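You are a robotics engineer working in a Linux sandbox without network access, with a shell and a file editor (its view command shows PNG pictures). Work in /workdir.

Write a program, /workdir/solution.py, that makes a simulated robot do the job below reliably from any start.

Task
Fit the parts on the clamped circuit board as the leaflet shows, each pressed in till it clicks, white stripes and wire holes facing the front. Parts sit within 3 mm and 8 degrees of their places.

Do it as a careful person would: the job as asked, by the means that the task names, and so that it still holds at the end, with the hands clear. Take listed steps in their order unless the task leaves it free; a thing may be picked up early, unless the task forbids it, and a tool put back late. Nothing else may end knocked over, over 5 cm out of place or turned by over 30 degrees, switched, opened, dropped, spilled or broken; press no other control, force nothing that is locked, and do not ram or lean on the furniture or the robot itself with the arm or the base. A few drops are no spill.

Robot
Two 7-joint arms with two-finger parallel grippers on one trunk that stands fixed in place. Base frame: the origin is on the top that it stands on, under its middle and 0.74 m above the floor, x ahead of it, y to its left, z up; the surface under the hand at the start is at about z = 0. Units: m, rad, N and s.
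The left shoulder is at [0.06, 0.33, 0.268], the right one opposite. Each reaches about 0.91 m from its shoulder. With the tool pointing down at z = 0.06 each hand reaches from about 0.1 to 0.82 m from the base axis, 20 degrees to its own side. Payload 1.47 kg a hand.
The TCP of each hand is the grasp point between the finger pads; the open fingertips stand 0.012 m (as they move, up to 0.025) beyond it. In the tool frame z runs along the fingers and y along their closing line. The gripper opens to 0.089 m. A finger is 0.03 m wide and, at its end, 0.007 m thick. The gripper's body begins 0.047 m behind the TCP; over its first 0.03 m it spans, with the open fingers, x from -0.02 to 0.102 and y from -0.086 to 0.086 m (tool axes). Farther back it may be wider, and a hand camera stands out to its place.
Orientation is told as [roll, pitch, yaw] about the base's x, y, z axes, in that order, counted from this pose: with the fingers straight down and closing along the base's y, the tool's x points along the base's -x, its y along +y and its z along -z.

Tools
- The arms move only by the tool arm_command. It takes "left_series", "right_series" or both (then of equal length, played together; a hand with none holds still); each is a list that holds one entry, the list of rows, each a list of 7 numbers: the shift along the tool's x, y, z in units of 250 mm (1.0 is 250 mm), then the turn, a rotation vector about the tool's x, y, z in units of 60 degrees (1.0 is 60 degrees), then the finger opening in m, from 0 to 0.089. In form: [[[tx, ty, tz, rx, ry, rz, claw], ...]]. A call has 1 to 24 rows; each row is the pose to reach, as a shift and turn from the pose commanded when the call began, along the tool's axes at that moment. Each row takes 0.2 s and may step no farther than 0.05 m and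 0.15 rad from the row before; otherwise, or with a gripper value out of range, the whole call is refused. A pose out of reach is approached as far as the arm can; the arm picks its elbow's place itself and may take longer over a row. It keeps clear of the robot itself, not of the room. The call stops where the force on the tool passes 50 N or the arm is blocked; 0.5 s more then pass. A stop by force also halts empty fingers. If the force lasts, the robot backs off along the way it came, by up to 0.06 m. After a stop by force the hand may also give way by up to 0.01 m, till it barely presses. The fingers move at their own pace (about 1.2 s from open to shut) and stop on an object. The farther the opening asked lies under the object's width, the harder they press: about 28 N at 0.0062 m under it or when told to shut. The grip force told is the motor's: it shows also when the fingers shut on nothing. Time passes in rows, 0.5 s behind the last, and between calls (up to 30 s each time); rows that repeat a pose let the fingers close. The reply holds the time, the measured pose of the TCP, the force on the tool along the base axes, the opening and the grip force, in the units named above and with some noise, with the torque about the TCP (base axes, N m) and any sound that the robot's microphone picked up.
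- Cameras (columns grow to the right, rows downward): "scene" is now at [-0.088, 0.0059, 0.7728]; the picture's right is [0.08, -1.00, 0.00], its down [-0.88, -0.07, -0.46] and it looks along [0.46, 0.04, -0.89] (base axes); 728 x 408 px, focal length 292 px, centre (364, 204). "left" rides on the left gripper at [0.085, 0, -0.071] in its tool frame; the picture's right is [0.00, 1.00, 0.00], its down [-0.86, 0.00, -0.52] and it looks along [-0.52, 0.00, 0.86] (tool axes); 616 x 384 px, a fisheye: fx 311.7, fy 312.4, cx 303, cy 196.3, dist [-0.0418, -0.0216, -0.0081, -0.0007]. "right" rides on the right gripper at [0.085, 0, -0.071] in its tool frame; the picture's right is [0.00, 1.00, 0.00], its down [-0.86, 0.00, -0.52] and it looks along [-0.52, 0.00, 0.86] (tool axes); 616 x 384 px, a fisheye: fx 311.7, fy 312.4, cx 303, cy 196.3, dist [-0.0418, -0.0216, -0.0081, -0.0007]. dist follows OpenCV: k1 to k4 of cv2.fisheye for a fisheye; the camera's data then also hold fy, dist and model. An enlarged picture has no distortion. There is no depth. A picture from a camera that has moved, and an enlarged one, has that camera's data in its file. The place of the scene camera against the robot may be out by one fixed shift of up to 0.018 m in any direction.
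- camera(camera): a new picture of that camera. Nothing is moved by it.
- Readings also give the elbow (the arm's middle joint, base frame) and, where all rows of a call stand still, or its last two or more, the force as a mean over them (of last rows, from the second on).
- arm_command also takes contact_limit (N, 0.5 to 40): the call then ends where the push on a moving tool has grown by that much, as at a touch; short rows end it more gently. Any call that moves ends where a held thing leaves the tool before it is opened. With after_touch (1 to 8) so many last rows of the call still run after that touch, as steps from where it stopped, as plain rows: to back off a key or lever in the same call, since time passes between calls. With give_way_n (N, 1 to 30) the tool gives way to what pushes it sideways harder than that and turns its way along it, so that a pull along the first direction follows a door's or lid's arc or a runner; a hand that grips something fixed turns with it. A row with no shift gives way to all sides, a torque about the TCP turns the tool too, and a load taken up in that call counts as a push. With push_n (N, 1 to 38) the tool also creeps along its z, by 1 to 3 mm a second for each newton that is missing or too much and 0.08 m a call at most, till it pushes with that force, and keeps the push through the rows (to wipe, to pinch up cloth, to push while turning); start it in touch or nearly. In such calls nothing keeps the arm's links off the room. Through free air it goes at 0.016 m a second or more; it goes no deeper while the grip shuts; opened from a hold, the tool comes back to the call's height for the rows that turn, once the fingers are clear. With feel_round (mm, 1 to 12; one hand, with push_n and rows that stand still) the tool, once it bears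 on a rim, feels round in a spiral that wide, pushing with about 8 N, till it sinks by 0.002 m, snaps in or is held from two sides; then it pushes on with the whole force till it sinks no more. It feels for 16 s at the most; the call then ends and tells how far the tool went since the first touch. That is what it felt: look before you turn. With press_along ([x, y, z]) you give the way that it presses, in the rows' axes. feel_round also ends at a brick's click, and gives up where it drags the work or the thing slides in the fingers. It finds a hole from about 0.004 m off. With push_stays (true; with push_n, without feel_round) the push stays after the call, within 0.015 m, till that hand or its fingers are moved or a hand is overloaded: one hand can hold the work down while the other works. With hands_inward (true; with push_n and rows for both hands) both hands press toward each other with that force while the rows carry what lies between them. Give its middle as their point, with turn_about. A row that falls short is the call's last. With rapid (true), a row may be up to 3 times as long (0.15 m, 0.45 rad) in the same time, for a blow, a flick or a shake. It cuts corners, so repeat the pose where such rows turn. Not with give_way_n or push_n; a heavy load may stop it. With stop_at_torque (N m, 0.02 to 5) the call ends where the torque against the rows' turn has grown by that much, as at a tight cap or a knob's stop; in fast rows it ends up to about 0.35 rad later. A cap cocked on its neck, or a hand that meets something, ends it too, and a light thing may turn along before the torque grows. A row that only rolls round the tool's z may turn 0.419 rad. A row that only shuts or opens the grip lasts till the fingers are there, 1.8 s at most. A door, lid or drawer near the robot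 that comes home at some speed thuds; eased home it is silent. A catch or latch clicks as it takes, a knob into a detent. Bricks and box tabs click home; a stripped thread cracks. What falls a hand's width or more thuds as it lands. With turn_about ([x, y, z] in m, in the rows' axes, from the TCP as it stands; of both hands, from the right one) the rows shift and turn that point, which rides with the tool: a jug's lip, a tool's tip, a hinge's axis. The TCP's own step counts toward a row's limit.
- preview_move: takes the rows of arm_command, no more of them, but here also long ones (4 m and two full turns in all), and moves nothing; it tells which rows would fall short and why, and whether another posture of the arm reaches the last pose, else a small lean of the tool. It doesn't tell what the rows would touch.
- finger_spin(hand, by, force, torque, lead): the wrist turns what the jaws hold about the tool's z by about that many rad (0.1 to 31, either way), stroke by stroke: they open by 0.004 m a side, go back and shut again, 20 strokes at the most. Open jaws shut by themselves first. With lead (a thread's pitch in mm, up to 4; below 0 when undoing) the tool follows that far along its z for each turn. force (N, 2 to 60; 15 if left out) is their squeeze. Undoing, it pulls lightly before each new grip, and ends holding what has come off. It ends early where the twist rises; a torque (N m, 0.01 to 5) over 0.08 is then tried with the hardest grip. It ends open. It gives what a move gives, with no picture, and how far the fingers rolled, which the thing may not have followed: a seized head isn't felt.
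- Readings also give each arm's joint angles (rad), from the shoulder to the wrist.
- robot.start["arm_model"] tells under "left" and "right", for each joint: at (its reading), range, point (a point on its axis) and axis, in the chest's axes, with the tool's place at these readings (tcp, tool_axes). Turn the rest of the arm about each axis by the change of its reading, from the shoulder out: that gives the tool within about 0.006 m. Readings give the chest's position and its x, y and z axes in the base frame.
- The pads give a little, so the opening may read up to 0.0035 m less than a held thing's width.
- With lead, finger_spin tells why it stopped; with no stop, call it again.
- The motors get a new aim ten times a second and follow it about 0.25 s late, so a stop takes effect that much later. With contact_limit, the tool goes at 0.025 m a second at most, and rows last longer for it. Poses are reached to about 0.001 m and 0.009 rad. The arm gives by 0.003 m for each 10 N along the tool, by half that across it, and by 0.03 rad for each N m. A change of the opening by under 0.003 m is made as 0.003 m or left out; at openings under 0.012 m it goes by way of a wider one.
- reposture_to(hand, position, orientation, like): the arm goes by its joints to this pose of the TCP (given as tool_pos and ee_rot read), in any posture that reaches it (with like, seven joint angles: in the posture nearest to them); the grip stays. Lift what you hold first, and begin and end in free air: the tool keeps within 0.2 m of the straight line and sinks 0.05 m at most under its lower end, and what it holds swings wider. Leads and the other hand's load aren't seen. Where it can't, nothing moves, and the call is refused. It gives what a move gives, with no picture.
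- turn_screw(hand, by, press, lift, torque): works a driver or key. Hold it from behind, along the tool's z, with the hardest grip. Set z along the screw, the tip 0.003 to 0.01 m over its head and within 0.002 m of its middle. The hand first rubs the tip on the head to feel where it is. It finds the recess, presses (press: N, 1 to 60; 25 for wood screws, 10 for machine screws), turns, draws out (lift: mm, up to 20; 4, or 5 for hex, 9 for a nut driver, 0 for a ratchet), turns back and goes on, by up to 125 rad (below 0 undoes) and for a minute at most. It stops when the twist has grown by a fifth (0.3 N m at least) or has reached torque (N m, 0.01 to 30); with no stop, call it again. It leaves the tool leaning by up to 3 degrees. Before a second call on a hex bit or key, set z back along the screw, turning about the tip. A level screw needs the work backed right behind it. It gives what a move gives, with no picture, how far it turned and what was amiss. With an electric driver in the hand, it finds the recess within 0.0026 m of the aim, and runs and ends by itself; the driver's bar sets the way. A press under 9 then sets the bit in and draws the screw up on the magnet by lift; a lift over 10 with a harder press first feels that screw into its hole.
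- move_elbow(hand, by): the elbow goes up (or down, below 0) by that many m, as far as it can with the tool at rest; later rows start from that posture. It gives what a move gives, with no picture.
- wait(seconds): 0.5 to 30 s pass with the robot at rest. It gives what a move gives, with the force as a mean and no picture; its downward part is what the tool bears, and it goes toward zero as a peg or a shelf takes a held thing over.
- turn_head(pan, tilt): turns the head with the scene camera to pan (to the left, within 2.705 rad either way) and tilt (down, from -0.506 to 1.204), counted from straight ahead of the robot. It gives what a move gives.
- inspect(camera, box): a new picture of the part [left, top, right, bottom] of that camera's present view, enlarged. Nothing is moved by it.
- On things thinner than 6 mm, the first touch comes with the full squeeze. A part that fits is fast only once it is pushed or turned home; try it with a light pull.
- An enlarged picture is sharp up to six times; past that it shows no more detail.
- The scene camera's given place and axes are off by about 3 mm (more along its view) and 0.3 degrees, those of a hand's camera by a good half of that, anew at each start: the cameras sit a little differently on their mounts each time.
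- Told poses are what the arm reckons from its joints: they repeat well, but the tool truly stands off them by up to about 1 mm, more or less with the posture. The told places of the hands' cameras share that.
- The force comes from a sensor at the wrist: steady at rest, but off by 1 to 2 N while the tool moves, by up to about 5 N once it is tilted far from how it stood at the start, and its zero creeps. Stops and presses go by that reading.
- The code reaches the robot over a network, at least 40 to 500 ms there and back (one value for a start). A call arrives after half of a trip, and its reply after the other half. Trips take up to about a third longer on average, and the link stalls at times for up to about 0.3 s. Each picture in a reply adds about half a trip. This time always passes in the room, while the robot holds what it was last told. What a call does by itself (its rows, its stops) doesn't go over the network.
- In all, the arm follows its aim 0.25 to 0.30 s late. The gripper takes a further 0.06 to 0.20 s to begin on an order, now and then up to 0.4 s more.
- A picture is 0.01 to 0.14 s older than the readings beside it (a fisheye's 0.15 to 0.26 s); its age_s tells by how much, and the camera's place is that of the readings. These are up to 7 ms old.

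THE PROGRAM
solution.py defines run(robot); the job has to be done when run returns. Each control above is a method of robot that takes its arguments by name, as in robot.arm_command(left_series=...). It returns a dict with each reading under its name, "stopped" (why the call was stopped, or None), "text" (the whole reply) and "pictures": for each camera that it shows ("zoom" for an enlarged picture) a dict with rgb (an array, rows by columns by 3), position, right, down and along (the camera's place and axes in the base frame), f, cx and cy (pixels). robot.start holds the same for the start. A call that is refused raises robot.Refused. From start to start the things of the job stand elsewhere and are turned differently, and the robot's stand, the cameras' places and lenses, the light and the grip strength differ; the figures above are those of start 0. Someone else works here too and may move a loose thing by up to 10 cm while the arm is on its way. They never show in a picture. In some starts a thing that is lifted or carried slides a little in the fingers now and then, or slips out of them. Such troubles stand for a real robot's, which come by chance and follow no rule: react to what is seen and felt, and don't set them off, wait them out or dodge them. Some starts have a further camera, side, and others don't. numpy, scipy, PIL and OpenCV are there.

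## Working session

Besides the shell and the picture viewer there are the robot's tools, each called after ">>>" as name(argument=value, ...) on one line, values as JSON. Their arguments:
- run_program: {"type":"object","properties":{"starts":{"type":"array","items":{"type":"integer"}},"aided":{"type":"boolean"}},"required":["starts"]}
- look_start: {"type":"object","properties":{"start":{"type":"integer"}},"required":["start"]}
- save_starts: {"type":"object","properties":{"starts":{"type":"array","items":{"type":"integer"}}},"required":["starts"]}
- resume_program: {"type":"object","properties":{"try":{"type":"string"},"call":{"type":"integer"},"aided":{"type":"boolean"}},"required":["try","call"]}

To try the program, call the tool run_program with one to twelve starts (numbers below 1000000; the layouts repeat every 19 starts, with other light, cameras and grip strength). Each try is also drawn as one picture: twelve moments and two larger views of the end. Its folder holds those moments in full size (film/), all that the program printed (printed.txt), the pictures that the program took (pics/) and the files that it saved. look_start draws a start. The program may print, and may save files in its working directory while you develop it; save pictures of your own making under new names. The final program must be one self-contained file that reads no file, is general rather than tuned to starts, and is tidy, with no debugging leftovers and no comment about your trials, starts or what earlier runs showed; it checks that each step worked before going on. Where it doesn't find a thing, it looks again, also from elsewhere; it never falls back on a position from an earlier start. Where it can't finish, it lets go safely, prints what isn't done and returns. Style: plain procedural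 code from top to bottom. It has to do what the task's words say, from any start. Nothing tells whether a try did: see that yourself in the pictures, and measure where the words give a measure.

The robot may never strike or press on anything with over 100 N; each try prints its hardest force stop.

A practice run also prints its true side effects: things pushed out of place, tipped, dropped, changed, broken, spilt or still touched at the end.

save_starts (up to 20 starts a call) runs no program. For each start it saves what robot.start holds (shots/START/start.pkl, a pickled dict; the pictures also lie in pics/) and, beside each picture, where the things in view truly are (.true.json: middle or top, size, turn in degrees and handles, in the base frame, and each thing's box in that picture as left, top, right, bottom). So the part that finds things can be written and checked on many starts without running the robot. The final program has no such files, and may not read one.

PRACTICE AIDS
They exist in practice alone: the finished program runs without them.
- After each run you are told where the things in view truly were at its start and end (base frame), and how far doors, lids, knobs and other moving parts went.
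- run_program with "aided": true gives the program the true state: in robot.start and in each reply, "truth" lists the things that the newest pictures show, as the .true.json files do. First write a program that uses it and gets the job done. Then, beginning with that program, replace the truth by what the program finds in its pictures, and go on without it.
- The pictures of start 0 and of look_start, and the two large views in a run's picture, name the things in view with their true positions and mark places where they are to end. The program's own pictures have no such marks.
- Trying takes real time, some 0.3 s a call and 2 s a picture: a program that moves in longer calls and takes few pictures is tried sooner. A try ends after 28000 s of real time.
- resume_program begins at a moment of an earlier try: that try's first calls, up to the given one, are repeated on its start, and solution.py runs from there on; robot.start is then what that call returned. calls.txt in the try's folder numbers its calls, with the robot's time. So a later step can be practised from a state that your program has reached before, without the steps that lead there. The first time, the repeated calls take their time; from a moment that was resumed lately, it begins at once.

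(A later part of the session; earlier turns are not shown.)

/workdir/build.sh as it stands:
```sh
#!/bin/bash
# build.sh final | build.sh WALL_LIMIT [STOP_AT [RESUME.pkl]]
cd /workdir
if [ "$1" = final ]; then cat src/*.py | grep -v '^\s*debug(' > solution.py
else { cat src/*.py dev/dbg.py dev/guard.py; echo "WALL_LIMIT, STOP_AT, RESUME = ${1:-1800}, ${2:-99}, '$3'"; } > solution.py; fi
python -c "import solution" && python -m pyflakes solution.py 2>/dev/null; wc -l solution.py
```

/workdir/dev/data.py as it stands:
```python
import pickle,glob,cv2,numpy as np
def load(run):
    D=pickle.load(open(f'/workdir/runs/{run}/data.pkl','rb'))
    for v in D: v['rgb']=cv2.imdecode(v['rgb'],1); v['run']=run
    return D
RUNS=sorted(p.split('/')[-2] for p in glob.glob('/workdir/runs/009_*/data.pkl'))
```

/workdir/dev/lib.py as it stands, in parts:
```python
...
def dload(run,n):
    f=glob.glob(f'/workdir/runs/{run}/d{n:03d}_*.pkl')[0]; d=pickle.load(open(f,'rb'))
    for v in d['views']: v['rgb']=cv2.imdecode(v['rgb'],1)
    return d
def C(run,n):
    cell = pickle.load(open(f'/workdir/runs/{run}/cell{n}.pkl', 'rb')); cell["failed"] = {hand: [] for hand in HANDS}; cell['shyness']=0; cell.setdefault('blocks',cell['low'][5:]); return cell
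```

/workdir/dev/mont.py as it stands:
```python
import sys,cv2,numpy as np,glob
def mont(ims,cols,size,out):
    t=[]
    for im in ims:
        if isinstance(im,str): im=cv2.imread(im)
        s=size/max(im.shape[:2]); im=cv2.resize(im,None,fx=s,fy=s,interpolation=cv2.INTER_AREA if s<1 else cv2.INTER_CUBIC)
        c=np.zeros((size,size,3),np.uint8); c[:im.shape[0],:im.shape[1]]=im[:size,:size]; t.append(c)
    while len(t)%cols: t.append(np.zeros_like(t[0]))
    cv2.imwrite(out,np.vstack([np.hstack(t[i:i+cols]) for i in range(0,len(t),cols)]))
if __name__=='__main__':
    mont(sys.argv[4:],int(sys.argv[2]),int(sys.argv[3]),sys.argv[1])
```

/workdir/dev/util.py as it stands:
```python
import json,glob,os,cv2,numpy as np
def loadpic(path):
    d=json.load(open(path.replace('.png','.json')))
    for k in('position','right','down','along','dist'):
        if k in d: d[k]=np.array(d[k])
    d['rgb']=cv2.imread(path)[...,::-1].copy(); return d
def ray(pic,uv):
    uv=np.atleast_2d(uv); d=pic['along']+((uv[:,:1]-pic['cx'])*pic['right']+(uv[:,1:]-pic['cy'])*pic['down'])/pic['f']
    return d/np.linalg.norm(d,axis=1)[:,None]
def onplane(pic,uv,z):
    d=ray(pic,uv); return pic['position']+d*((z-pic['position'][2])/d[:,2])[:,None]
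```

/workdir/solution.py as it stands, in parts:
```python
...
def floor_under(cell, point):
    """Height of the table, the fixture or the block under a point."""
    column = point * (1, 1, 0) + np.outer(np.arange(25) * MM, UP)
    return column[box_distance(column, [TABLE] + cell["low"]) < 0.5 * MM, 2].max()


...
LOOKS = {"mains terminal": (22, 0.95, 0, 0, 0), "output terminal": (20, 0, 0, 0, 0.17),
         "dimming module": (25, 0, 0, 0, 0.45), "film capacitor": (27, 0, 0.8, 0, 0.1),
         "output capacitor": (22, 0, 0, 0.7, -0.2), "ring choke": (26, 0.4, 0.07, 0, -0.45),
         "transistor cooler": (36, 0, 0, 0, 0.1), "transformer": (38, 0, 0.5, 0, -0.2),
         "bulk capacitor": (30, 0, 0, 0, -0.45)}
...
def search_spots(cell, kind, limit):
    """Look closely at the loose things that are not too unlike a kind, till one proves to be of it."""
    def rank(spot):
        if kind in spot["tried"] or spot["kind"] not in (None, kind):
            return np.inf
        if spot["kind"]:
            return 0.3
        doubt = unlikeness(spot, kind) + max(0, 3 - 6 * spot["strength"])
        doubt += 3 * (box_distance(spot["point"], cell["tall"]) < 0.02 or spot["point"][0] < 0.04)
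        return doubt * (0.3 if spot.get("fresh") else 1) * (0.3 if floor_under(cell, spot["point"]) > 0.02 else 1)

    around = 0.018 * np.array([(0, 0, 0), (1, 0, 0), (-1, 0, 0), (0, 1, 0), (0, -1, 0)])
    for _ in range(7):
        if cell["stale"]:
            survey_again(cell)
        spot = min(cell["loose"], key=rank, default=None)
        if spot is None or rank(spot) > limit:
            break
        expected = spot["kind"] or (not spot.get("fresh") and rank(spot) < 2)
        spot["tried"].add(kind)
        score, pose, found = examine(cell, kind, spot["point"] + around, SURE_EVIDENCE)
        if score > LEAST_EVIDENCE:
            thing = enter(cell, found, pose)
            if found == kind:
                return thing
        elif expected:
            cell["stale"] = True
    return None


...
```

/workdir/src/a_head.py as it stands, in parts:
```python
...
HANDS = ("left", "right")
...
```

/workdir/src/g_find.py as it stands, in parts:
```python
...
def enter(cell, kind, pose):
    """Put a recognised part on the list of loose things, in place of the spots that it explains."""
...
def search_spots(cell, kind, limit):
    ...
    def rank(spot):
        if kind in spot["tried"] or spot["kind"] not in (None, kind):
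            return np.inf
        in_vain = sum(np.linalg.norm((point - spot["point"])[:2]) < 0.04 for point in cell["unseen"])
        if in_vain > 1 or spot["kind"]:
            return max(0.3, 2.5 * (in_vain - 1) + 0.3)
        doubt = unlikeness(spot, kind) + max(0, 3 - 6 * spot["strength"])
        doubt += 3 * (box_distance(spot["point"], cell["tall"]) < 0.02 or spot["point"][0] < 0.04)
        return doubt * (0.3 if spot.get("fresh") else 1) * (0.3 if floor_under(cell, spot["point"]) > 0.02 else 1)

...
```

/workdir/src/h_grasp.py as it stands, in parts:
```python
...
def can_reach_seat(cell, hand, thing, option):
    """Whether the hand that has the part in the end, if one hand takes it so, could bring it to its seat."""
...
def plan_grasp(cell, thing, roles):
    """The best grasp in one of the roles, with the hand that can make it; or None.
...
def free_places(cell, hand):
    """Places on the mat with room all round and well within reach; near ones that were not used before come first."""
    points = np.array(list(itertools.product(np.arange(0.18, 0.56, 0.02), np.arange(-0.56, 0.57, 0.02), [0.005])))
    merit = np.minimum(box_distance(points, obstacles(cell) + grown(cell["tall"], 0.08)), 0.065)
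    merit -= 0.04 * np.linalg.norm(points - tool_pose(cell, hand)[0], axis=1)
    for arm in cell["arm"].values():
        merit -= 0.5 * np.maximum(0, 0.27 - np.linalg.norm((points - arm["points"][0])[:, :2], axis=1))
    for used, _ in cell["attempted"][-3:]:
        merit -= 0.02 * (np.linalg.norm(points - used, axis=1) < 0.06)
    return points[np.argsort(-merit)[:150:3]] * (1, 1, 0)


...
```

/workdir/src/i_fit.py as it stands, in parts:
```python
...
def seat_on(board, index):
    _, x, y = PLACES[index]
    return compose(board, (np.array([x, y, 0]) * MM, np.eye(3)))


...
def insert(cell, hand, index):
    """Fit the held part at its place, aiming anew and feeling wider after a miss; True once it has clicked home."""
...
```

```bash
cd /workdir; cat > dev/t13.py <<'E'
from lib import *
import re
run='056_start119'
part=None
for l in open(f'/workdir/runs/{run}/log.txt'):
    m=re.search(r'===== (\d+)',l)
    if m: part=int(m[1]); cell=C(run,part); cell.update(seat=seat_on(cell['board'],part),unseen=[],failed={h:[] for h in HANDS},shyness=0,attempted=[])
    m=re.search(r'examine d(\d+) .*-> (\D+) (\d+) ',l)
    if m and int(m[3])>40: n=int(m[1])
    if ' plan ' in l and ("'foot'" in l or "'top'" in l):
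        d=dload(run,n); c=dict(cell,loose=[o for o in cell['loose'] if np.linalg.norm(o['point']-d['pose'][0])>0.04]); th=enter(c,d['kind'],d['pose'])
        t=time.time(); p=plan_grasp(c,th,('top','foot'))
        print(part,d['kind'],th['point'][:2].round(2),'was',re.search(r"'hand': '(\w+)'",l)[1],'now',p and (p['role'],p['hand'],round(p['merit'],2),can_reach_seat(c,p['hand'],th,p)),round(time.time()-t,1))
E
cd dev; export OMP_NUM_THREADS=1 OPENBLAS_NUM_THREADS=1; python t13.py
```

```text
0 mains terminal [ 0.34 -0.32] was right now ('foot', 'left', np.float64(1.89), True) 0.2
0 mains terminal [ 0.34 -0.38] was right now ('foot', 'right', np.float64(0.1), False) 0.2
0 mains terminal [ 0.28 -0.5 ] was right now ('foot', 'right', np.float64(0.62), False) 0.2
0 mains terminal [ 0.35 -0.32] was left now ('foot', 'left', np.float64(2.07), True) 0.1
1 output terminal [0.37 0.13] was left now ('foot', 'left', np.float64(2.01), True) 0.2
2 dimming module [ 0.34 -0.4 ] was right now ('foot', 'right', np.float64(0.24), False) 0.1
2 dimming module [ 0.34 -0.32] was right now ('foot', 'left', np.float64(2.19), True) 0.1
3 film capacitor [ 0.4  -0.42] was right now ('foot', 'right', np.float64(1.52), True) 0.2
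3 film capacitor [ 0.3  -0.52] was right now ('foot', 'right', np.float64(0.67), False) 0.1
3 film capacitor [ 0.34 -0.32] was left now ('foot', 'left', np.float64(2.08), True) 0.1
4 output capacitor [ 0.39 -0.25] was right now ('foot', 'right', np.float64(1.52), True) 0.1
5 output capacitor [0.41 0.09] was left now ('foot', 'left', np.float64(2.56), True) 0.2
6 ring choke [0.36 0.23] was left now ('foot', 'left', np.float64(1.98), True) 0.2
7 transistor cooler [0.41 0.44] was left now ('foot', 'left', np.float64(3.1), True) 0.1
8 transformer [ 0.32 -0.06] was right now ('top', 'right', np.float64(3.24), True) 0.5
9 bulk capacitor [0.14 0.1 ] was right now ('foot', 'right', np.float64(3.13), True) 0.1
10 bulk capacitor [0.41 0.31] was left now ('foot', 'left', np.float64(2.2), True) 0.2
```

```bash
cd /workdir; cat > /tmp/e.py <<'E'
import sys; sys.path.insert(0,'dev'); from ed import *
sub(G,'''        merit -= 0.5 * np.maximum(0, 0.27 - np.linalg.norm((points - arm["points"][0])[:, :2], axis=1))
''','''        reach = np.linalg.norm((points - arm["points"][0])[:, :2], axis=1)
        merit -= 0.5 * np.maximum(0, 0.27 - reach) + 0.1 * np.maximum(0, reach - 0.7)
''')
E
python /tmp/e.py; sed -n '/===== 8/,/===== 9/p' runs/056_start110/log.txt | grep -E "examine|LOST|map|^    \[" | cut -c1-130 | head -70; echo; sed -n '/===== 1 /,/===== 2/p' runs/056_start118/log.txt | grep -E "examine|LOST|map|last look" | cut -c1-130 | head -20
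```

```text
551 examine d042 transformer [ 0.496 -0.054  0.012] -> transformer 129 [ 0.496 -0.057  0.017] tilt 1
559 LOST right transformer [ 0.498 -0.057  0.099]
588 map d044 
    [0.186 0.148] 0.90 [30.07  0.    0.    0.   -0.43] 
    [0.206 0.1  ] 0.89 [29.8   0.    0.    0.   -0.42] 
    [ 0.398 -0.015] 0.85 [30.85  0.    0.    0.   -0.61] 
    [ 0.515 -0.065] 0.84 [27.71  0.01  0.65  0.   -0.1 ] 
    [0.712 0.196] 0.69 [20.98  0.    0.    0.    0.06] 
    [ 0.46  -0.056] 0.50 [17.55  0.    0.    0.   -0.2 ] 
    [ 0.406 -0.066] 0.46 [18.11  0.    0.    0.   -0.46] 
    [ 0.427 -0.026] 0.42 [ 7.48  0.    0.    0.   -0.63] 
    [ 0.354 -0.026] 0.42 [16.85  0.    0.    0.   -0.6 ] 
    [ 0.522 -0.092] 0.42 [ 6.93  0.    0.    0.   -0.96] 
    [ 0.727 -0.224] 0.28 [10.77  0.    0.    0.    0.17] 
    [0.324 0.094] 0.26 [10.39  0.    0.    0.   -0.32] 
    [0.462 0.009] 0.19 [ 8.49  0.    0.    0.   -0.09] 
    [ 0.328 -0.11 ] 0.17 [ 7.75  0.    0.    0.   -0.08] 
    [ 0.377 -0.062] 0.16 [ 4.9   0.    0.    0.   -0.72]
594 examine d045 transformer [ 0.398 -0.015  0.036] -> None -99
600 examine d046 transformer [ 0.406 -0.066  0.036] -> None -99
606 examine d047 transformer [ 0.354 -0.026  0.036] -> None -99
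612 examine d048 transformer [ 0.427 -0.026  0.036] -> None -99
620 examine d049 transformer [0.324 0.094 0.036] -> None -99
626 examine d050 transformer [ 0.377 -0.062  0.036] -> None -99
632 examine d051 transformer [ 0.46  -0.056  0.012] -> None -99
638 examine d052 transformer [0.378 0.188 0.018] -> None -99
644 examine d053 transformer [ 0.381 -0.086  0.018] -> None -99
669 map d054 
    [0.188 0.148] 0.92 [30.92  0.    0.    0.   -0.34] 
    [0.207 0.1  ] 0.90 [29.39  0.    0.    0.   -0.39] 
    [ 0.719 -0.222] 0.63 [19.6   0.    0.    0.    0.23] 
    [ 0.458 -0.055] 0.62 [21.35  0.    0.    0.   -0.13] 
    [0.715 0.195] 0.57 [17.78  0.    0.    0.    0.04] 
    [0.461 0.008] 0.34 [12.65  0.    0.    0.   -0.05] 
    [0.324 0.094] 0.25 [10.39  0.    0.    0.   -0.25] 
    [ 0.328 -0.11 ] 0.15 [ 7.75  0.    0.    0.   -0.09]
675 examine d055 transformer [0.188 0.148 0.012] -> None -99
681 examine d056 transformer [0.207 0.1   0.012] -> None -99
689 examine d057 transformer [0.379 0.135 0.036] -> None -99
695 examine d058 transformer [0.38  0.051 0.036] -> None -99
701 examine d059 transformer [ 0.38  -0.033  0.036] -> None -99
725 map d060 
    [0.185 0.148] 0.91 [30.13  0.    0.    0.   -0.35] 
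    [0.206 0.101] 0.89 [29.73  0.    0.    0.   -0.43] 
    [ 0.52  -0.066] 0.80 [27.28  0.    0.61  0.   -0.15] 
    [0.713 0.193] 0.78 [23.92  0.    0.    0.    0.03] 
    [ 0.458 -0.055] 0.61 [20.98  0.    0.    0.   -0.21] 
    [ 0.725 -0.224] 0.39 [13.27  0.    0.    0.    0.18] 
    [0.461 0.008] 0.34 [12.81  0.    0.    0.   -0.08] 
    [ 0.527 -0.094] 0.30 [ 4.47  0.    0.    0.   -1.18] 
    [0.324 0.093] 0.23 [ 9.8   0.    0.    0.   -0.25] 
    [ 0.328 -0.11 ] 0.15 [ 7.75  0.    0.    0.   -0.05]
733 examine d061 transformer [0.324 0.093 0.036] -> None -99
758 map d062 
    [0.187 0.148] 0.90 [30.33  0.    0.    0.   -0.42] 
    [0.207 0.1  ] 0.90 [29.53  0.    0.    0.   -0.41] 
    [0.711 0.196] 0.64 [20.    0.    0.    0.    0.01] 
    [ 0.458 -0.055] 0.61 [21.07  0.    0.    0.   -0.12] 
    [ 0.519 -0.085] 0.60 [18.11  0.    0.27  0.   -0.62] 
    [ 0.722 -0.223] 0.40 [12.96  0.    0.    0.    0.31] 
    [0.461 0.008] 0.34 [12.81  0.    0.    0.   -0.08] 
    [0.324 0.094] 0.25 [10.39  0.    0.    0.   -0.38] 
    [ 0.328 -0.11 ] 0.15 [ 7.75  0.    0.    0.   -0.13]
764 examine d063 transformer [0.187 0.148 0.012] -> None -99
770 examine d064 transformer [0.207 0.1   0.012] -> None -99
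776 examine d065 transformer [ 0.458 -0.055  0.012] -> None -99
782 examine d066 transformer [0.461 0.008 0.012] -> None -99
782 examine NOVIEW transformer [ 0.722 -0.223  0.012] -> None -99
789 examine d067 transformer [ 0.519 -0.085  0.012] -> transformer 130 [ 0.524 -0.073  0.02 ] tilt 60

100 examine d007 output terminal [ 0.488 -0.029  0.012] -> output terminal 49 [ 0.49  -0.026  0.006] tilt 90
109 last look d008 right -62.0 [0.2 0.1 0. ] [ 0.  0. -0.]
116 examine d009 output terminal [ 0.49  -0.026  0.006] -> None -99
141 map d010 
147 examine d011 output terminal [ 0.119 -0.09   0.012] -> dimming module 89 [ 0.117 -0.091  0.007] tilt 89
147 examine NOVIEW output terminal [ 0.731 -0.071  0.012] -> None -99
153 examine d012 output terminal [0.206 0.186 0.012] -> transistor cooler 129 [0.208 0.185 0.008] tilt 91
161 examine d013 output terminal [0.535 0.426 0.012] -> bulk capacitor 91 [0.532 0.427 0.01 ] tilt 90
168 examine d014 output terminal [ 0.509 -0.239  0.012] -> output capacitor 77 [ 0.509 -0.239  0.008] tilt 91
175 examine d015 output terminal [0.128 0.418 0.012] -> bulk capacitor 87 [0.129 0.418 0.01 ] tilt 90
181 examine d016 output terminal [0.38  0.287 0.017] -> transistor cooler 13 [0.35  0.289 0.025] tilt 74
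187 examine d017 output terminal [0.38  0.013 0.017] -> transistor cooler 21 [0.321 0.021 0.022] tilt 64
212 map d018 
218 examine d019 output terminal [0.507 0.028 0.012] -> output terminal 70 [0.512 0.03  0.007] tilt 91
222 last look d020 right 74.0 [ 0.4 -0.1  0. ] [-0. -0. -0.]
```

```bash
cd /workdir; cat > /tmp/e.py <<'E'
import sys; sys.path.insert(0,'dev'); from ed import *
sub(F,'''        return doubt * (0.3 if spot.get("fresh") else 1) * (0.3 if floor_under(cell, spot["point"]) > 0.02 else 1)
''','''        ill_seen = floor_under(cell, spot["point"]) > 0.02 and max(LOOKS[kind][1:4]) < 0.45
        return doubt * (0.3 if spot.get("fresh") else 1) * (0.3 if ill_seen else 1)
''')
sub(F,'''    for _ in range(7):
        if cell["stale"]:''','''    for _ in range(4 + round(limit)):
        if cell["stale"]:''')
sub(F,'return max(0.3, 2.5 * (in_vain - 1) + 0.3)','return 0.3 + 2.5 * max(0, in_vain - 1)')
E
python /tmp/e.py; ./build.sh final; awk 'length>126' solution.py; ./build.sh 4000; cp -r src keep/src057
```

```text
2129 solution.py
2241 solution.py
```

>>> run_program(starts=[138,134,136,129,124,130,140,144])

```text
start 138: the program ran to its end; ended at 1585 s after 1027 calls; force stops 2, the hardest at 103 N; side effects: none; picture: runs/057_start138/film.png
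truly, at the start (base frame, m): mains terminal middle [0.133, 0.23, 0.007], turned -90.0 degrees; film capacitor middle [0.053, -0.22, 0.006], turned -92.0 degrees; ring choke middle [0.361, 0.231, 0.013], turned 32.0 degrees; dimming module middle [0.239, -0.31, 0.008], turned 51.0 degrees; bulk capacitor middle [0.407, 0.314, 0.011], turned -170.0 degrees; bulk capacitor middle [0.135, 0.102, 0.011], turned -9.0 degrees; power transformer middle [0.317, -0.061, 0.019], turned 136.0 degrees; transistor cooler middle [0.413, 0.444, 0.008], turned -151.0 degrees; output capacitor middle [0.393, -0.248, 0.008], turned -109.0 degrees; output capacitor middle [0.41, 0.088, 0.008], turned -173.0 degrees; output terminal middle [0.371, 0.129, 0.007], turned -39.0 degrees; leaflet middle [0.556, 0.166, 0.133], turned -92.0 degrees; right kitting block middle [0.27, -0.18, 0.006], turned -90.0 degrees; left kitting block middle [0.27, 0.38, 0.006], turned -90.0 degrees; board carton middle [0.61, -0.4, 0.06], turned -86.0 degrees
truly, at the end (base frame, m): mains terminal middle [0.246, 0.192, 0.03], turned -90.0 degrees; film capacitor middle [0.308, 0.192, 0.031], turned -90.0 degrees; ring choke middle [0.308, 0.146, 0.035], turned -90.0 degrees; dimming module middle [0.25, 0.146, 0.03], turned -90.0 degrees; bulk capacitor middle [0.252, 0.102, 0.039], turned -90.0 degrees; bulk capacitor middle [0.31, 0.102, 0.039], turned -90.0 degrees; power transformer middle [0.306, 0.053, 0.036], turned -90.0 degrees; transistor cooler middle [0.246, 0.053, 0.036], turned -90.0 degrees; output capacitor middle [0.284, 0.004, 0.034], turned -90.0 degrees; output capacitor middle [0.32, 0.004, 0.034], turned -90.0 degrees; output terminal middle [0.246, 0.004, 0.03], turned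 -90.0 degrees; left kitting block middle [0.27, 0.38, 0.006], turned -90.0 degrees
All parts are fitted and clicked home.

start 134: the program ran to its end; ended at 1153 s after 775 calls; force stops 0; side effects: none; picture: runs/057_start134/film.png
truly, at the start (base frame, m): mains terminal middle [0.182, 0.307, 0.007], turned 16.0 degrees; film capacitor middle [0.339, 0.004, 0.014], turned -171.0 degrees; ring choke middle [0.386, 0.326, 0.009], turned 165.0 degrees; dimming module middle [0.154, -0.021, 0.008], turned 43.0 degrees; bulk capacitor middle [0.272, 0.283, 0.011], turned -112.0 degrees; bulk capacitor middle [0.385, 0.585, 0.011], turned 99.0 degrees; power transformer middle [0.154, 0.133, 0.017], turned -39.0 degrees; transistor cooler middle [0.222, 0.174, 0.008], turned -33.0 degrees; output capacitor middle [0.269, 0.0, 0.008], turned 11.0 degrees; output capacitor middle [0.257, -0.159, 0.008], turned 86.0 degrees; output terminal middle [0.108, -0.163, 0.007], turned 63.0 degrees; leaflet middle [0.613, 0.046, 0.133], turned -88.0 degrees; left kitting block middle [0.37, 0.43, 0.006], turned -90.0 degrees; right kitting block middle [0.37, -0.13, 0.006], turned -90.0 degrees; emptied bin middle [0.705, 0.67, 0.038], turned -93.0 degrees
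truly, at the end (base frame, m): mains terminal middle [0.346, 0.242, 0.03], turned -90.0 degrees; film capacitor middle [0.408, 0.242, 0.031], turned -90.0 degrees; ring choke middle [0.408, 0.196, 0.035], turned -90.0 degrees; dimming module middle [0.35, 0.196, 0.03], turned -90.0 degrees; bulk capacitor middle [0.41, 0.152, 0.039], turned -90.0 degrees; bulk capacitor middle [0.352, 0.152, 0.039], turned -90.0 degrees; power transformer middle [0.406, 0.103, 0.036], turned -90.0 degrees; transistor cooler middle [0.346, 0.103, 0.036], turned -91.0 degrees; output capacitor middle [0.384, 0.054, 0.034], turned -90.0 degrees; output capacitor middle [0.42, 0.054, 0.034], turned -90.0 degrees; output terminal middle [0.346, 0.054, 0.03], turned -90.0 degrees; left kitting block middle [0.37, 0.43, 0.006], turned -90.0 degrees
All parts are fitted and clicked home.

start 136: the program ran to its end; ended at 1992 s after 1176 calls; force stops 1, the hardest at 50 N; side effects: none; picture: runs/057_start136/film.png
truly, at the start (base frame, m): mains terminal middle [0.162, 0.021, 0.007], turned 16.0 degrees; film capacitor middle [0.258, -0.473, 0.006], turned -115.0 degrees; ring choke middle [0.416, 0.283, 0.009], turned -41.0 degrees; dimming module middle [0.496, -0.363, 0.008], turned 7.0 degrees; bulk capacitor middle [0.119, -0.07, 0.011], turned 144.0 degrees; bulk capacitor middle [0.391, 0.085, 0.011], turned 2.0 degrees; power transformer middle [0.394, -0.204, 0.017], turned 34.0 degrees; transistor cooler middle [0.397, -0.072, 0.008], turned -86.0 degrees; output capacitor middle [0.156, -0.054, 0.008], turned -177.0 degrees; output capacitor middle [0.364, -0.153, 0.008], turned 130.0 degrees; output terminal middle [0.319, -0.459, 0.007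], turned 47.0 degrees; leaflet middle [0.548, 0.0, 0.133], turned -86.0 degrees; left kitting block middle [0.27, 0.23, 0.006], turned -90.0 degrees; right kitting block middle [0.27, -0.33, 0.006], turned -90.0 degrees
truly, at the end (base frame, m): mains terminal middle [0.246, 0.042, 0.03], turned -90.0 degrees; film capacitor middle [0.308, 0.042, 0.031], turned -90.0 degrees; ring choke middle [0.308, -0.004, 0.035], turned -90.0 degrees; dimming module middle [0.25, -0.004, 0.03], turned -90.0 degrees; bulk capacitor middle [0.252, -0.048, 0.039], turned -90.0 degrees; bulk capacitor middle [0.31, -0.048, 0.039], turned -90.0 degrees; power transformer middle [0.306, -0.097, 0.036], turned -90.0 degrees; transistor cooler middle [0.246, -0.097, 0.036], turned -89.0 degrees; output capacitor middle [0.284, -0.145, 0.034], turned -90.0 degrees; output capacitor middle [0.32, -0.145, 0.034], turned -90.0 degrees; output terminal middle [0.246, -0.146, 0.03], turned -89.0 degrees; right kitting block middle [0.27, -0.33, 0.006], turned -90.0 degrees
All parts are fitted and clicked home.

start 129: the program ran to its end; ended at 1244 s after 746 calls; force stops 0; side effects: none; picture: runs/057_start129/film.png
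truly, at the start (base frame, m): mains terminal middle [0.275, 0.149, 0.007], turned -38.0 degrees; film capacitor middle [0.499, 0.009, 0.006], turned -148.0 degrees; ring choke middle [0.488, 0.287, 0.009], turned -100.0 degrees; dimming module middle [0.209, 0.019, 0.008], turned -96.0 degrees; bulk capacitor middle [0.207, 0.101, 0.011], turned -23.0 degrees; bulk capacitor middle [0.187, 0.15, 0.011], turned 0.0 degrees; power transformer middle [0.497, -0.058, 0.017], turned -103.0 degrees; transistor cooler middle [0.424, 0.362, 0.011], turned 141.0 degrees; output capacitor middle [0.484, -0.174, 0.008], turned 91.0 degrees; output capacitor middle [0.343, -0.13, 0.008], turned 68.0 degrees; output terminal middle [0.545, -0.28, 0.007], turned -23.0 degrees; left kitting block middle [0.309, 0.357, 0.006], turned -88.0 degrees; right kitting block middle [0.37, -0.23, 0.006], turned -90.0 degrees; leaflet middle [0.639, -0.014, 0.133], turned -89.0 degrees
truly, at the end (base frame, m): mains terminal middle [0.346, 0.142, 0.03], turned -90.0 degrees; film capacitor middle [0.408, 0.142, 0.031], turned -90.0 degrees; ring choke middle [0.408, 0.096, 0.035], turned -89.0 degrees; dimming module middle [0.35, 0.096, 0.03], turned -90.0 degrees; bulk capacitor middle [0.41, 0.052, 0.039], turned -90.0 degrees; bulk capacitor middle [0.352, 0.052, 0.039], turned -90.0 degrees; power transformer middle [0.406, 0.003, 0.036], turned -90.0 degrees; transistor cooler middle [0.346, 0.003, 0.036], turned -89.0 degrees; output capacitor middle [0.42, -0.046, 0.034], turned -90.0 degrees; output capacitor middle [0.384, -0.046, 0.034], turned -90.0 degrees; output terminal middle [0.346, -0.046, 0.03], turned -90.0 degrees; left kitting block middle [0.309, 0.357, 0.006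], turned -88.0 degrees
All parts are fitted and clicked home.

start 124: the program ran to its end; ended at 1395 s after 792 calls; force stops 0; side effects: none; picture: runs/057_start124/film.png
truly, at the start (base frame, m): mains terminal middle [0.189, 0.129, 0.007], turned -134.0 degrees; film capacitor middle [0.458, -0.226, 0.006], turned 23.0 degrees; ring choke middle [0.328, 0.391, 0.012], turned 174.0 degrees; dimming module middle [0.199, -0.013, 0.008], turned 97.0 degrees; bulk capacitor middle [0.191, 0.201, 0.011], turned 106.0 degrees; bulk capacitor middle [0.47, 0.144, 0.011], turned -176.0 degrees; power transformer middle [0.347, -0.402, 0.017], turned -139.0 degrees; transistor cooler middle [0.416, 0.509, 0.008], turned -36.0 degrees; output capacitor middle [0.468, -0.091, 0.008], turned 0.0 degrees; output capacitor middle [0.224, -0.135, 0.008], turned 166.0 degrees; output terminal middle [0.078, -0.235, 0.007], turned 155.0 degrees; right kitting block middle [0.32, -0.23, 0.006], turned -90.0 degrees; leaflet middle [0.613, 0.04, 0.133], turned -103.0 degrees; left kitting block middle [0.353, 0.301, 0.006], turned -86.0 degrees; board carton middle [0.66, -0.45, 0.06], turned -86.0 degrees
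truly, at the end (base frame, m): mains terminal middle [0.296, 0.142, 0.03], turned -90.0 degrees; film capacitor middle [0.358, 0.142, 0.031], turned -90.0 degrees; ring choke middle [0.358, 0.096, 0.035], turned -90.0 degrees; dimming module middle [0.3, 0.096, 0.03], turned -90.0 degrees; bulk capacitor middle [0.302, 0.052, 0.039], turned -90.0 degrees; bulk capacitor middle [0.36, 0.052, 0.039], turned -90.0 degrees; power transformer middle [0.356, 0.003, 0.036], turned -90.0 degrees; transistor cooler middle [0.296, 0.003, 0.036], turned -89.0 degrees; output capacitor middle [0.334, -0.046, 0.034], turned -90.0 degrees; output capacitor middle [0.37, -0.045, 0.034], turned -90.0 degrees; output terminal middle [0.296, -0.046, 0.03], turned -90.0 degrees
All parts are fitted and clicked home.

start 130: the program ran to its end; ended at 1294 s after 838 calls; force stops 0; side effects: none; picture: runs/057_start130/film.png
truly, at the start (base frame, m): mains terminal middle [0.501, 0.263, 0.007], turned -28.0 degrees; film capacitor middle [0.334, -0.454, 0.006], turned -79.0 degrees; ring choke middle [0.081, 0.21, 0.009], turned -53.0 degrees; dimming module middle [0.113, -0.178, 0.008], turned -104.0 degrees; bulk capacitor middle [0.095, 0.148, 0.011], turned -102.0 degrees; bulk capacitor middle [0.152, 0.179, 0.011], turned -164.0 degrees; power transformer middle [0.436, -0.195, 0.019], turned 33.0 degrees; transistor cooler middle [0.427, -0.066, 0.008], turned -119.0 degrees; output capacitor middle [0.301, -0.36, 0.008], turned -85.0 degrees; output capacitor middle [0.455, -0.27, 0.008], turned 89.0 degrees; output terminal middle [0.186, -0.411, 0.007], turned 80.0 degrees; leaflet middle [0.606, -0.021, 0.133], turned -82.0 degrees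; right kitting block middle [0.343, -0.279, 0.006], turned -98.0 degrees; left kitting block middle [0.32, 0.28, 0.006], turned -90.0 degrees
truly, at the end (base frame, m): mains terminal middle [0.296, 0.092, 0.03], turned -90.0 degrees; film capacitor middle [0.358, 0.092, 0.031], turned -90.0 degrees; ring choke middle [0.358, 0.046, 0.035], turned -91.0 degrees; dimming module middle [0.3, 0.046, 0.03], turned -90.0 degrees; bulk capacitor middle [0.36, 0.002, 0.039], turned -90.0 degrees; bulk capacitor middle [0.302, 0.002, 0.039], turned -90.0 degrees; power transformer middle [0.356, -0.047, 0.036], turned -90.0 degrees; transistor cooler middle [0.296, -0.047, 0.036], turned -90.0 degrees; output capacitor middle [0.37, -0.096, 0.034], turned -90.0 degrees; output capacitor middle [0.334, -0.095, 0.034], turned -90.0 degrees; output terminal middle [0.296, -0.096, 0.03], turned -90.0 degrees
All parts are fitted and clicked home.

start 140: the program ran to its end; ended at 1257 s after 789 calls; force stops 0; side effects: none; picture: runs/057_start140/film.png
truly, at the start (base frame, m): mains terminal middle [0.515, 0.052, 0.007], turned 114.0 degrees; film capacitor middle [0.239, -0.099, 0.006], turned 158.0 degrees; ring choke middle [0.154, 0.255, 0.009], turned -69.0 degrees; dimming module middle [0.164, -0.227, 0.008], turned 146.0 degrees; bulk capacitor middle [0.225, 0.302, 0.011], turned 45.0 degrees; bulk capacitor middle [0.461, 0.231, 0.027], turned -44.0 degrees; power transformer middle [0.627, -0.297, 0.017], turned 38.0 degrees; transistor cooler middle [0.532, 0.253, 0.008], turned 90.0 degrees; output capacitor middle [0.212, -0.189, 0.008], turned -75.0 degrees; output capacitor middle [0.306, -0.221, 0.008], turned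 57.0 degrees; output terminal middle [0.49, -0.402, 0.007], turned 84.0 degrees; right kitting block middle [0.359, -0.326, 0.006], turned -89.0 degrees; leaflet middle [0.656, -0.018, 0.133], turned -87.0 degrees; left kitting block middle [0.37, 0.23, 0.006], turned -90.0 degrees
truly, at the end (base frame, m): mains terminal middle [0.346, 0.042, 0.03], turned -90.0 degrees; film capacitor middle [0.408, 0.042, 0.031], turned -90.0 degrees; ring choke middle [0.408, -0.004, 0.035], turned -90.0 degrees; dimming module middle [0.35, -0.004, 0.03], turned -90.0 degrees; bulk capacitor middle [0.41, -0.047, 0.039], turned -90.0 degrees; bulk capacitor middle [0.352, -0.048, 0.039], turned -90.0 degrees; power transformer middle [0.406, -0.097, 0.036], turned -90.0 degrees; transistor cooler middle [0.346, -0.097, 0.036], turned -90.0 degrees; output capacitor middle [0.42, -0.146, 0.034], turned -90.0 degrees; output capacitor middle [0.384, -0.146, 0.034], turned -90.0 degrees; output terminal middle [0.346, -0.146, 0.03], turned -90.0 degrees
All parts are fitted and clicked home.

start 144: the program ran to its end; ended at 1796 s after 991 calls; force stops 0; side effects: none; picture: runs/057_start144/film.png
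truly, at the start (base frame, m): mains terminal middle [0.134, 0.18, 0.007], turned -98.0 degrees; film capacitor middle [0.279, -0.37, 0.02], turned -43.0 degrees; ring choke middle [0.39, 0.0, 0.015], turned -4.0 degrees; dimming module middle [0.235, -0.078, 0.008], turned -35.0 degrees; bulk capacitor middle [0.461, 0.033, 0.011], turned -28.0 degrees; bulk capacitor middle [0.18, 0.075, 0.011], turned 138.0 degrees; power transformer middle [0.446, -0.588, 0.017], turned 72.0 degrees; transistor cooler middle [0.346, 0.013, 0.011], turned -73.0 degrees; output capacitor middle [0.399, -0.291, 0.016], turned 174.0 degrees; output capacitor middle [0.248, -0.31, 0.008], turned -118.0 degrees; output terminal middle [0.244, -0.187, 0.007], turned 24.0 degrees; leaflet middle [0.627, -0.091, 0.133], turned -87.0 degrees; right kitting block middle [0.382, -0.444, 0.006], turned -88.0 degrees; left kitting block middle [0.37, 0.13, 0.006], turned -90.0 degrees; board carton middle [0.71, -0.65, 0.06], turned -86.0 degrees
truly, at the end (base frame, m): mains terminal middle [0.346, -0.058, 0.03], turned -90.0 degrees; film capacitor middle [0.408, -0.058, 0.031], turned -90.0 degrees; ring choke middle [0.408, -0.104, 0.035], turned -90.0 degrees; dimming module middle [0.35, -0.104, 0.03], turned -90.0 degrees; bulk capacitor middle [0.41, -0.148, 0.039], turned -90.0 degrees; bulk capacitor middle [0.352, -0.147, 0.039], turned -90.0 degrees; power transformer middle [0.406, -0.197, 0.036], turned -90.0 degrees; transistor cooler middle [0.346, -0.197, 0.036], turned -90.0 degrees; output capacitor middle [0.384, -0.246, 0.034], turned -90.0 degrees; output capacitor middle [0.42, -0.243, 0.036], turned -90.0 degrees; output terminal middle [0.346, -0.246, 0.03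], turned -90.0 degrees; right kitting block middle [0.382, -0.444, 0.006], turned -88.0 degrees
Not done: output capacitor not fitted.
```

```bash
cd /workdir; python dev/story.py '057*' | cut -c1-300; for s in 138 136; do echo == $s; grep -n -B3 -A2 "passed its limit" runs/057_start$s/trace.txt | cut -c1-260; done
```

```text
## 124
   4:outp@280 E58 fooL noway LOST MAP E60 fooR i32 refused i33 i35 d-2.9 h0 CLICK
   6:ring@471 E83 fooL refused i90 i37 d0.6 h0 CLICK
   8:tran@586 E158 topR LOST MAP E148 topR i176 d-0.4 h0 CLICK
## 129
## 130
   3:film@236 E81 fooR e MAP E79 anyR put E85 fooL i62 i67 i68 d-1.7 h0 CLICK
   6:ring@518 E64 NOPLAN E64 anyR put E61 fooR i76 i37 i38 d-1.6 h0 CLICK
## 134
   2:dimm@194 E91 fooR i43 i35 put E93 fooR i36 i30 d0.8 h0 CLICK
   5:outp@435 E62 fooR i27 i43 i45 d-2.4 h0 h2 CLICK
## 136
   0:main@31 E81 fooR badgrip e MAP E96 fooR i74 i125 d-0.1 h0 CLICK
   2:dimm@186 E92 fooR i51 noway LOST MAP E93 fooR i57 i33 i32 d-2.0 h0 CLICK
   5:outp@476 E91 anyL put E90 fooL i40 i27 d0.1 h0 h2 CLICK
   8:tran@667 E162 topR noway LOST MAP E170 anyR put E169 anyR put E169 topR LOST MAP E167 topR i189 d-0.3 h0 CLICK
   9:bulk@831 E99 fooR i80 i62 d-0.6 h0 h2 i65 i67 d-1.3 h0 h3 i64 d-0.9 h0 h4 i33 htips MAP E82 anyR put E86 fooL i73 i79 d-0.7 h0 CLICK
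## 138
   2:dimm@171 E89 anyL noway MAP E82 anyR put E88 fooL i36 i35 d-0.8 h0 CLICK
   3:film@284 E76 anyL put E91 fooR i68 put E88 anyR put E89 anyR put E79 fooR i76 i57 put E90 fooL noway MAP E92 fooR i76 i55 d-0.3 h0 CLICK
   5:outp@573 E71 fooR badgrip e MAP E91 fooR i34 i27 d-1.0 h0 CLICK
   9:bulk@847 E6 MAP E13 e E96 fooR i75 i74 d-0.7 h0 CLICK
## 140
   10:bulk@668 E56 topL rocked rocked rocked rocked i69 i69 d-1.1 h0 h2 i74 d-1.1 h0 CLICK
## 144
   3:film@228 E63 anyL rocked rocked rocked rocked rocked rocked rocked rocked badgrip E69 anyR put E70 fooL i49 i41 d0.4 h0 CLICK
   5:outp@427 E72 anyR put E83 fooL noway LOST MAP E77 fooR LOST MAP E84 fooR i36 refused refused i51 i49 d-2.7 h0 CLICK
   6:ring@604 E66 NOPLAN E142 E60 anyL put E77 fooL i68 i52 d0.3 h0 CLICK
   9:bulk@813 E101 fooR i76 i69 d-1.0 h0 h2 CLICK
   10:bulk@870 E103 fooR noway LOST MAP E86 E85 fooR i88 i82 d-0.6 h0 CLICK
== 138
179-179 w210 t273.7 arm_command l1x[0.0, 0.0, 0.0, 0.0, 0.0, 0.0, 36.0] | l p[99.7, 660.9, 217.9] F[0.4, -0.2, -0.2] w35.8 g0.0 
180-180 w212 t278.4 reposture_to | r p[100.6, -661.0, 218.3] F[0.0, 0.1, -0.2] w89.0 g0.1 
181-181 w213 t280.2 reposture_to | l p[389.5, 705.6, 544.7] F[-0.3, 0.0, 0.2] w35.8 g0.1 
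182:182 w214 t282.0 reposture_to | l p[695.5, 347.3, 569.9] F[-0.5, 0.8, 0.8] w35.8 g0.0 STOP stopped (left hand): the force on the tool passed its limit at 50 N (the readings are from after the stop); th
183-183 w215 t283.7 reposture_to | l p[433.0, 684.5, 444.1] F[0.0, 0.0, 0.1] w35.8 g0.0 
184-184 w216 t286.1 reposture_to | l p[101.1, 661.2, 217.9] F[0.1, 0.1, 0.1] w35.8 g0.0 
--
440-440 w513 t701.0 arm_command l1x[0.0, 0.0, 0.0, 0.0, 0.0, 0.0, 40.0] | l p[99.3, 661.3, 218.3] F[-0.3, 0.4, 0.0] w40.0 g0.1 
441-441 w515 t703.6 reposture_to | r p[99.9, -661.0, 218.2] F[-0.3, 0.4, 0.5] w89.0 g0.1 
442-442 w516 t705.3 reposture_to | l p[376.0, 717.0, 546.3] F[-0.9, 0.1, 0.6] w40.0 g0.0 
443:443 w517 t707.2 reposture_to | l p[712.9, 322.7, 578.5] F[-1.1, -3.6, -0.7] w40.0 g0.2 STOP stopped (left hand): the force on the tool passed its limit at 103 N (the readings are from after the stop); t
444-444 w518 t710.0 reposture_to | l p[449.6, 686.8, 448.2] F[-0.7, 0.1, 0.2] w40.0 g0.1 
445-445 w519 t712.4 reposture_to | l p[100.6, 661.7, 218.7] F[-0.1, 0.2, -0.1] w40.0 g0.1 
== 136
890-890 w1057 t1510.8 arm_command l2x[1.4, -0.7, 1.7, 0.0, 0.0, 0.0, 0.0] | l p[309.7, -43.4, 70.3] F[0.9, -2.9, 33.0] w21.7 g28.0 
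891-891 w1058 t1512.0 arm_command l2x[1.3, -0.9, 1.8, 0.0, 0.0, 0.0, 0.0] | l p[309.6, -43.5, 69.9] F[1.5, -4.1, 34.8] w21.7 g27.5 
892-892 w1059 t1513.3 arm_command l2x[1.0, -0.8, 1.8, 0.0, 0.0, 0.0, 0.0] | l p[309.2, -43.5, 69.5] F[2.5, -5.0, 35.3] w21.7 g27.7 
893:893 w1060 t1514.7 arm_command l2x[0.9, -0.6, 1.8, 0.0, 0.0, 0.0, 0.0] | l p[307.5, -40.9, 64.0] F[-0.1, 0.9, 2.4] w21.7 g28.3 STOP stopped in row 2 (left hand): the force on the tool passed its limit at 50 N (the readings are from after the 
894-894 w1060 t1515.9 arm_command l2x[-1.5, 1.6, 2.4, 0.0, 0.0, 0.0, 0.0] | l p[309.9, -43.5, 64.5] F[-0.8, 1.4, 6.3] w21.7 g27.9 
895-895 w1061 t1517.1 arm_command l2x[-0.1, 0.1, 2.1, 0.0, 0.0, 0.0, 0.0] | l p[309.9, -43.5, 64.5] F[-1.7, 3.2, 9.9] w21.7 g27.9 
```

```bash
cd /workdir; sed -n '/===== 4 /,/===== 6/p' runs/057_start144/log.txt | grep -E "=====|in hand|depth|hop|felt|step|closing" | cut -c1-120 | tail -62; grep closing runs/057_start144/log.txt
```

```text
370 ===== 4 output capacitor t 722.1 wall 592
395 in hand d027 left 17.0 [0.  0.2 0.1] [2.1 0.3 0. ]
407 in hand d028 right 33.0 [-0.2  0.2  0.7] [0.  0.1 0. ]
409 step [-0.  -0.3  8.1] [0.1 0.2 8.3] [-0.2  0.3 -0.2] False
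410 step [-0.1 -0.4  6.1] [0.  0.3 6.1] [-0.2  0.3 -0.2] False
411 step [-0.1 -0.7  4.1] [0.3 0.5 5.6] [-1.4  0.   3.4] False
412 depth output capacitor -0.3587505604943173
414 hop 0 [-0.6  0.3 10.7]
415 step [-0.2  0.1  8.7] [-0.7  0.1  8.5] [ 0.  -0.3  0.1] False
416 step [0.2 0.1 6.7] [0.  0.1 7.4] [-2.6 -0.7  3.8] False
417 step [-0.9 -0.2  4.7] [-0.2  0.1  7.4] [-1.9  0.2  6.6] False
418 step [-1.9 -0.3  2.7] [-0.3 -0.1  6.2] [-2.2  0.1  8.4] False
419 step [-2.9 -0.5  0.7] [-0.1 -0.1  5.4] [-2.2 -0.5 10.4] False
420 step [-3.9 -0.7 -1.3] [-0.2  0.1  5.4] [-1.5 -1.7 15.4] False
421 step [-4.8 -1.2 -3.3] [-0.2  0.1  5.3] [-2.1 -0.7 18. ] False
422 step [-5.8 -1.5 -5.3] [-0.3  0.1  5.3] [-2.  -1.5 22.1] False
423 step [-6.8 -1.9 -7.3] [-0.9  0.4  4.7] [-0.9  0.  22.7] False
424 step [-7.6 -2.  -9.3] [-1.1  0.4 -0.6] [ 4.4  0.8 14. ] True
427 ===== 5 output capacitor t 822.1 wall 660
562 in hand d039 right 36.0 [-0.2  0.1 -0.1] [ 0.1 -0.2 -0. ]
579 in hand d040 left 51.0 [-3.4  0.1  5.5] [-0.   1.4  0. ]
582 in hand d041 left 49.0 [0.1 0.  0. ] [0.  0.3 0. ]
584 step [ 0.  -0.2  7.5] [ 0.3 -0.6  8.2] [0.  0.4 0.2] False
585 step [-0.1  0.2  5.5] [ 0.3 -1.   5.7] [0.2 0.2 0.5] False
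586 step [-0.3  0.8  3.5] [0.6 0.3 3.8] [-0.3  0.7 -0.1] False
587 step [-0.6  0.6  1.5] [ 0.6 -0.7  3.3] [0.  0.  2.5] False
588 step [-0.9  1.1 -0.5] [ 0.5 -0.7  3.3] [0.5 0.8 5.3] False
589 depth output capacitor -2.7381230634169977
591 hop 0 [ 0.5  0.1 12.2]
592 step [ 0.2  0.  10.2] [-0.3  0.1  9.7] [-0.4 -0.2 -0.2] False
593 step [ 0.4 -0.   8.2] [-0.4  0.1  7.5] [-0.2  0.2 -0.1] False
594 step [ 0.6 -0.1  6.2] [-0.  -0.9  6.8] [-0.2  0.3  1.1] False
595 step [0.6 0.4 4.2] [ 0.1 -0.7  5.6] [-0.5 -1.   3. ] False
596 step [0.2 0.8 2.2] [ 0.1 -0.8  5.2] [-0.9  0.7  4.8] False
597 step [-0.2  1.4  0.2] [ 0.1 -1.1  4.8] [-0.9 -0.3  6.7] False
598 step [-0.7  1.9 -1.8] [ 0.1 -1.1  3.6] [-1.2  0.2  8.3] False
599 step [-1.2  2.4 -3.8] [-0.  -1.   3.1] [ 0.4 -2.   8.7] False
600 step [-1.5  2.6 -5.8] [-0.  -0.8  2.6] [-0.4 -0.5 11.5] False
601 step [-1.8  3.  -7.8] [-0.1 -0.7 -0. ] [-0.4  0.5 10.9] True
604 ===== 6 ring choke t 1124.8 wall 868
981 closing mains terminal 49 [-0.82   0.617  0.109]
981 closing dimming module 26 [-0.63   0.812  0.314]
981 closing film capacitor 48 [-0.981  0.238 -0.078]
981 closing ring choke 37 [-0.574  0.674  0.012]
981 closing bulk capacitor 49 [-1.141  0.674 -0.81 ]
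981 closing bulk capacitor 28 [-0.504  1.271 -0.474]
990 closing output terminal 38 [-0.609 -0.144  0.089]
990 closing output capacitor -22 [-0.05   0.646 -0.066]
990 closing output capacitor 30 [-0.58  -0.631  0.07 ]
990 closing transistor cooler 49 [-0.57  -0.129 -0.16 ]
990 closing transformer 175 [-0.614 -0.295  0.207]
```

```bash
cd /workdir; grep -E "^(18[0-4]|44[1-5]) " runs/057_start138/log.txt | cut -c1-200; ls runs/057_start138/film | head -20; ls start0/pics; python - <<'E'
import cv2,numpy as np,glob
fs=sorted(glob.glob('/workdir/runs/057_start138/film/*'))
print(fs[:14])
E
```

```text
182 swing left [ 0.692 -0.014  0.548] [ 0.422  0.348  0.165  1.11  -0.329  0.81   0.257] 282.0 stopped (left hand): the force on the tool passed its limit at 50 N (the readings are from after the stop
182 no way left [-0.15   0.016  0.178  1.497 -0.333  0.728 -0.04 ] [ 1.205  1.22   0.15   0.552 -0.036  1.541  0.604]
443 swing left [0.722 0.038 0.562] [ 0.404  0.307  0.057  1.199 -0.3    0.65  -0.994] 707.2 stopped (left hand): the force on the tool passed its limit at 103 N (the readings are from after the stop);
443 no way left [-0.086  0.021  0.127  1.555 -0.335  0.529 -0.901] [ 1.181  1.161 -0.003  0.681  0.003  1.312 -1.181]
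00_0s.png
01_43s.png
02_108s.png
03_171s.png
04_264s.png
05_397s.png
06_608s.png
07_714s.png
08_883s.png
09_1038s.png
10_1327s.png
11_1585s.png
000_left.json
000_left.png
000_right.json
000_right.png
000_scene.json
000_scene.png
['/workdir/runs/057_start138/film/00_0s.png', '/workdir/runs/057_start138/film/01_43s.png', '/workdir/runs/057_start138/film/02_108s.png', '/workdir/runs/057_start138/film/03_171s.png', '/workdir/runs/057_start138/film/04_264s.png', '/workdir/runs/057_start138/film/05_397s.png', '/workdir/runs/057_start138/film/06_608s.png', '/workdir/runs/057_start138/film/07_714s.png', '/workdir/runs/057_start138/film/08_883s.png', '/workdir/runs/057_start138/film/09_1038s.png', '/workdir/runs/057_start138/film/10_1327s.png', '/workdir/runs/057_start138/film/11_1585s.png']
```

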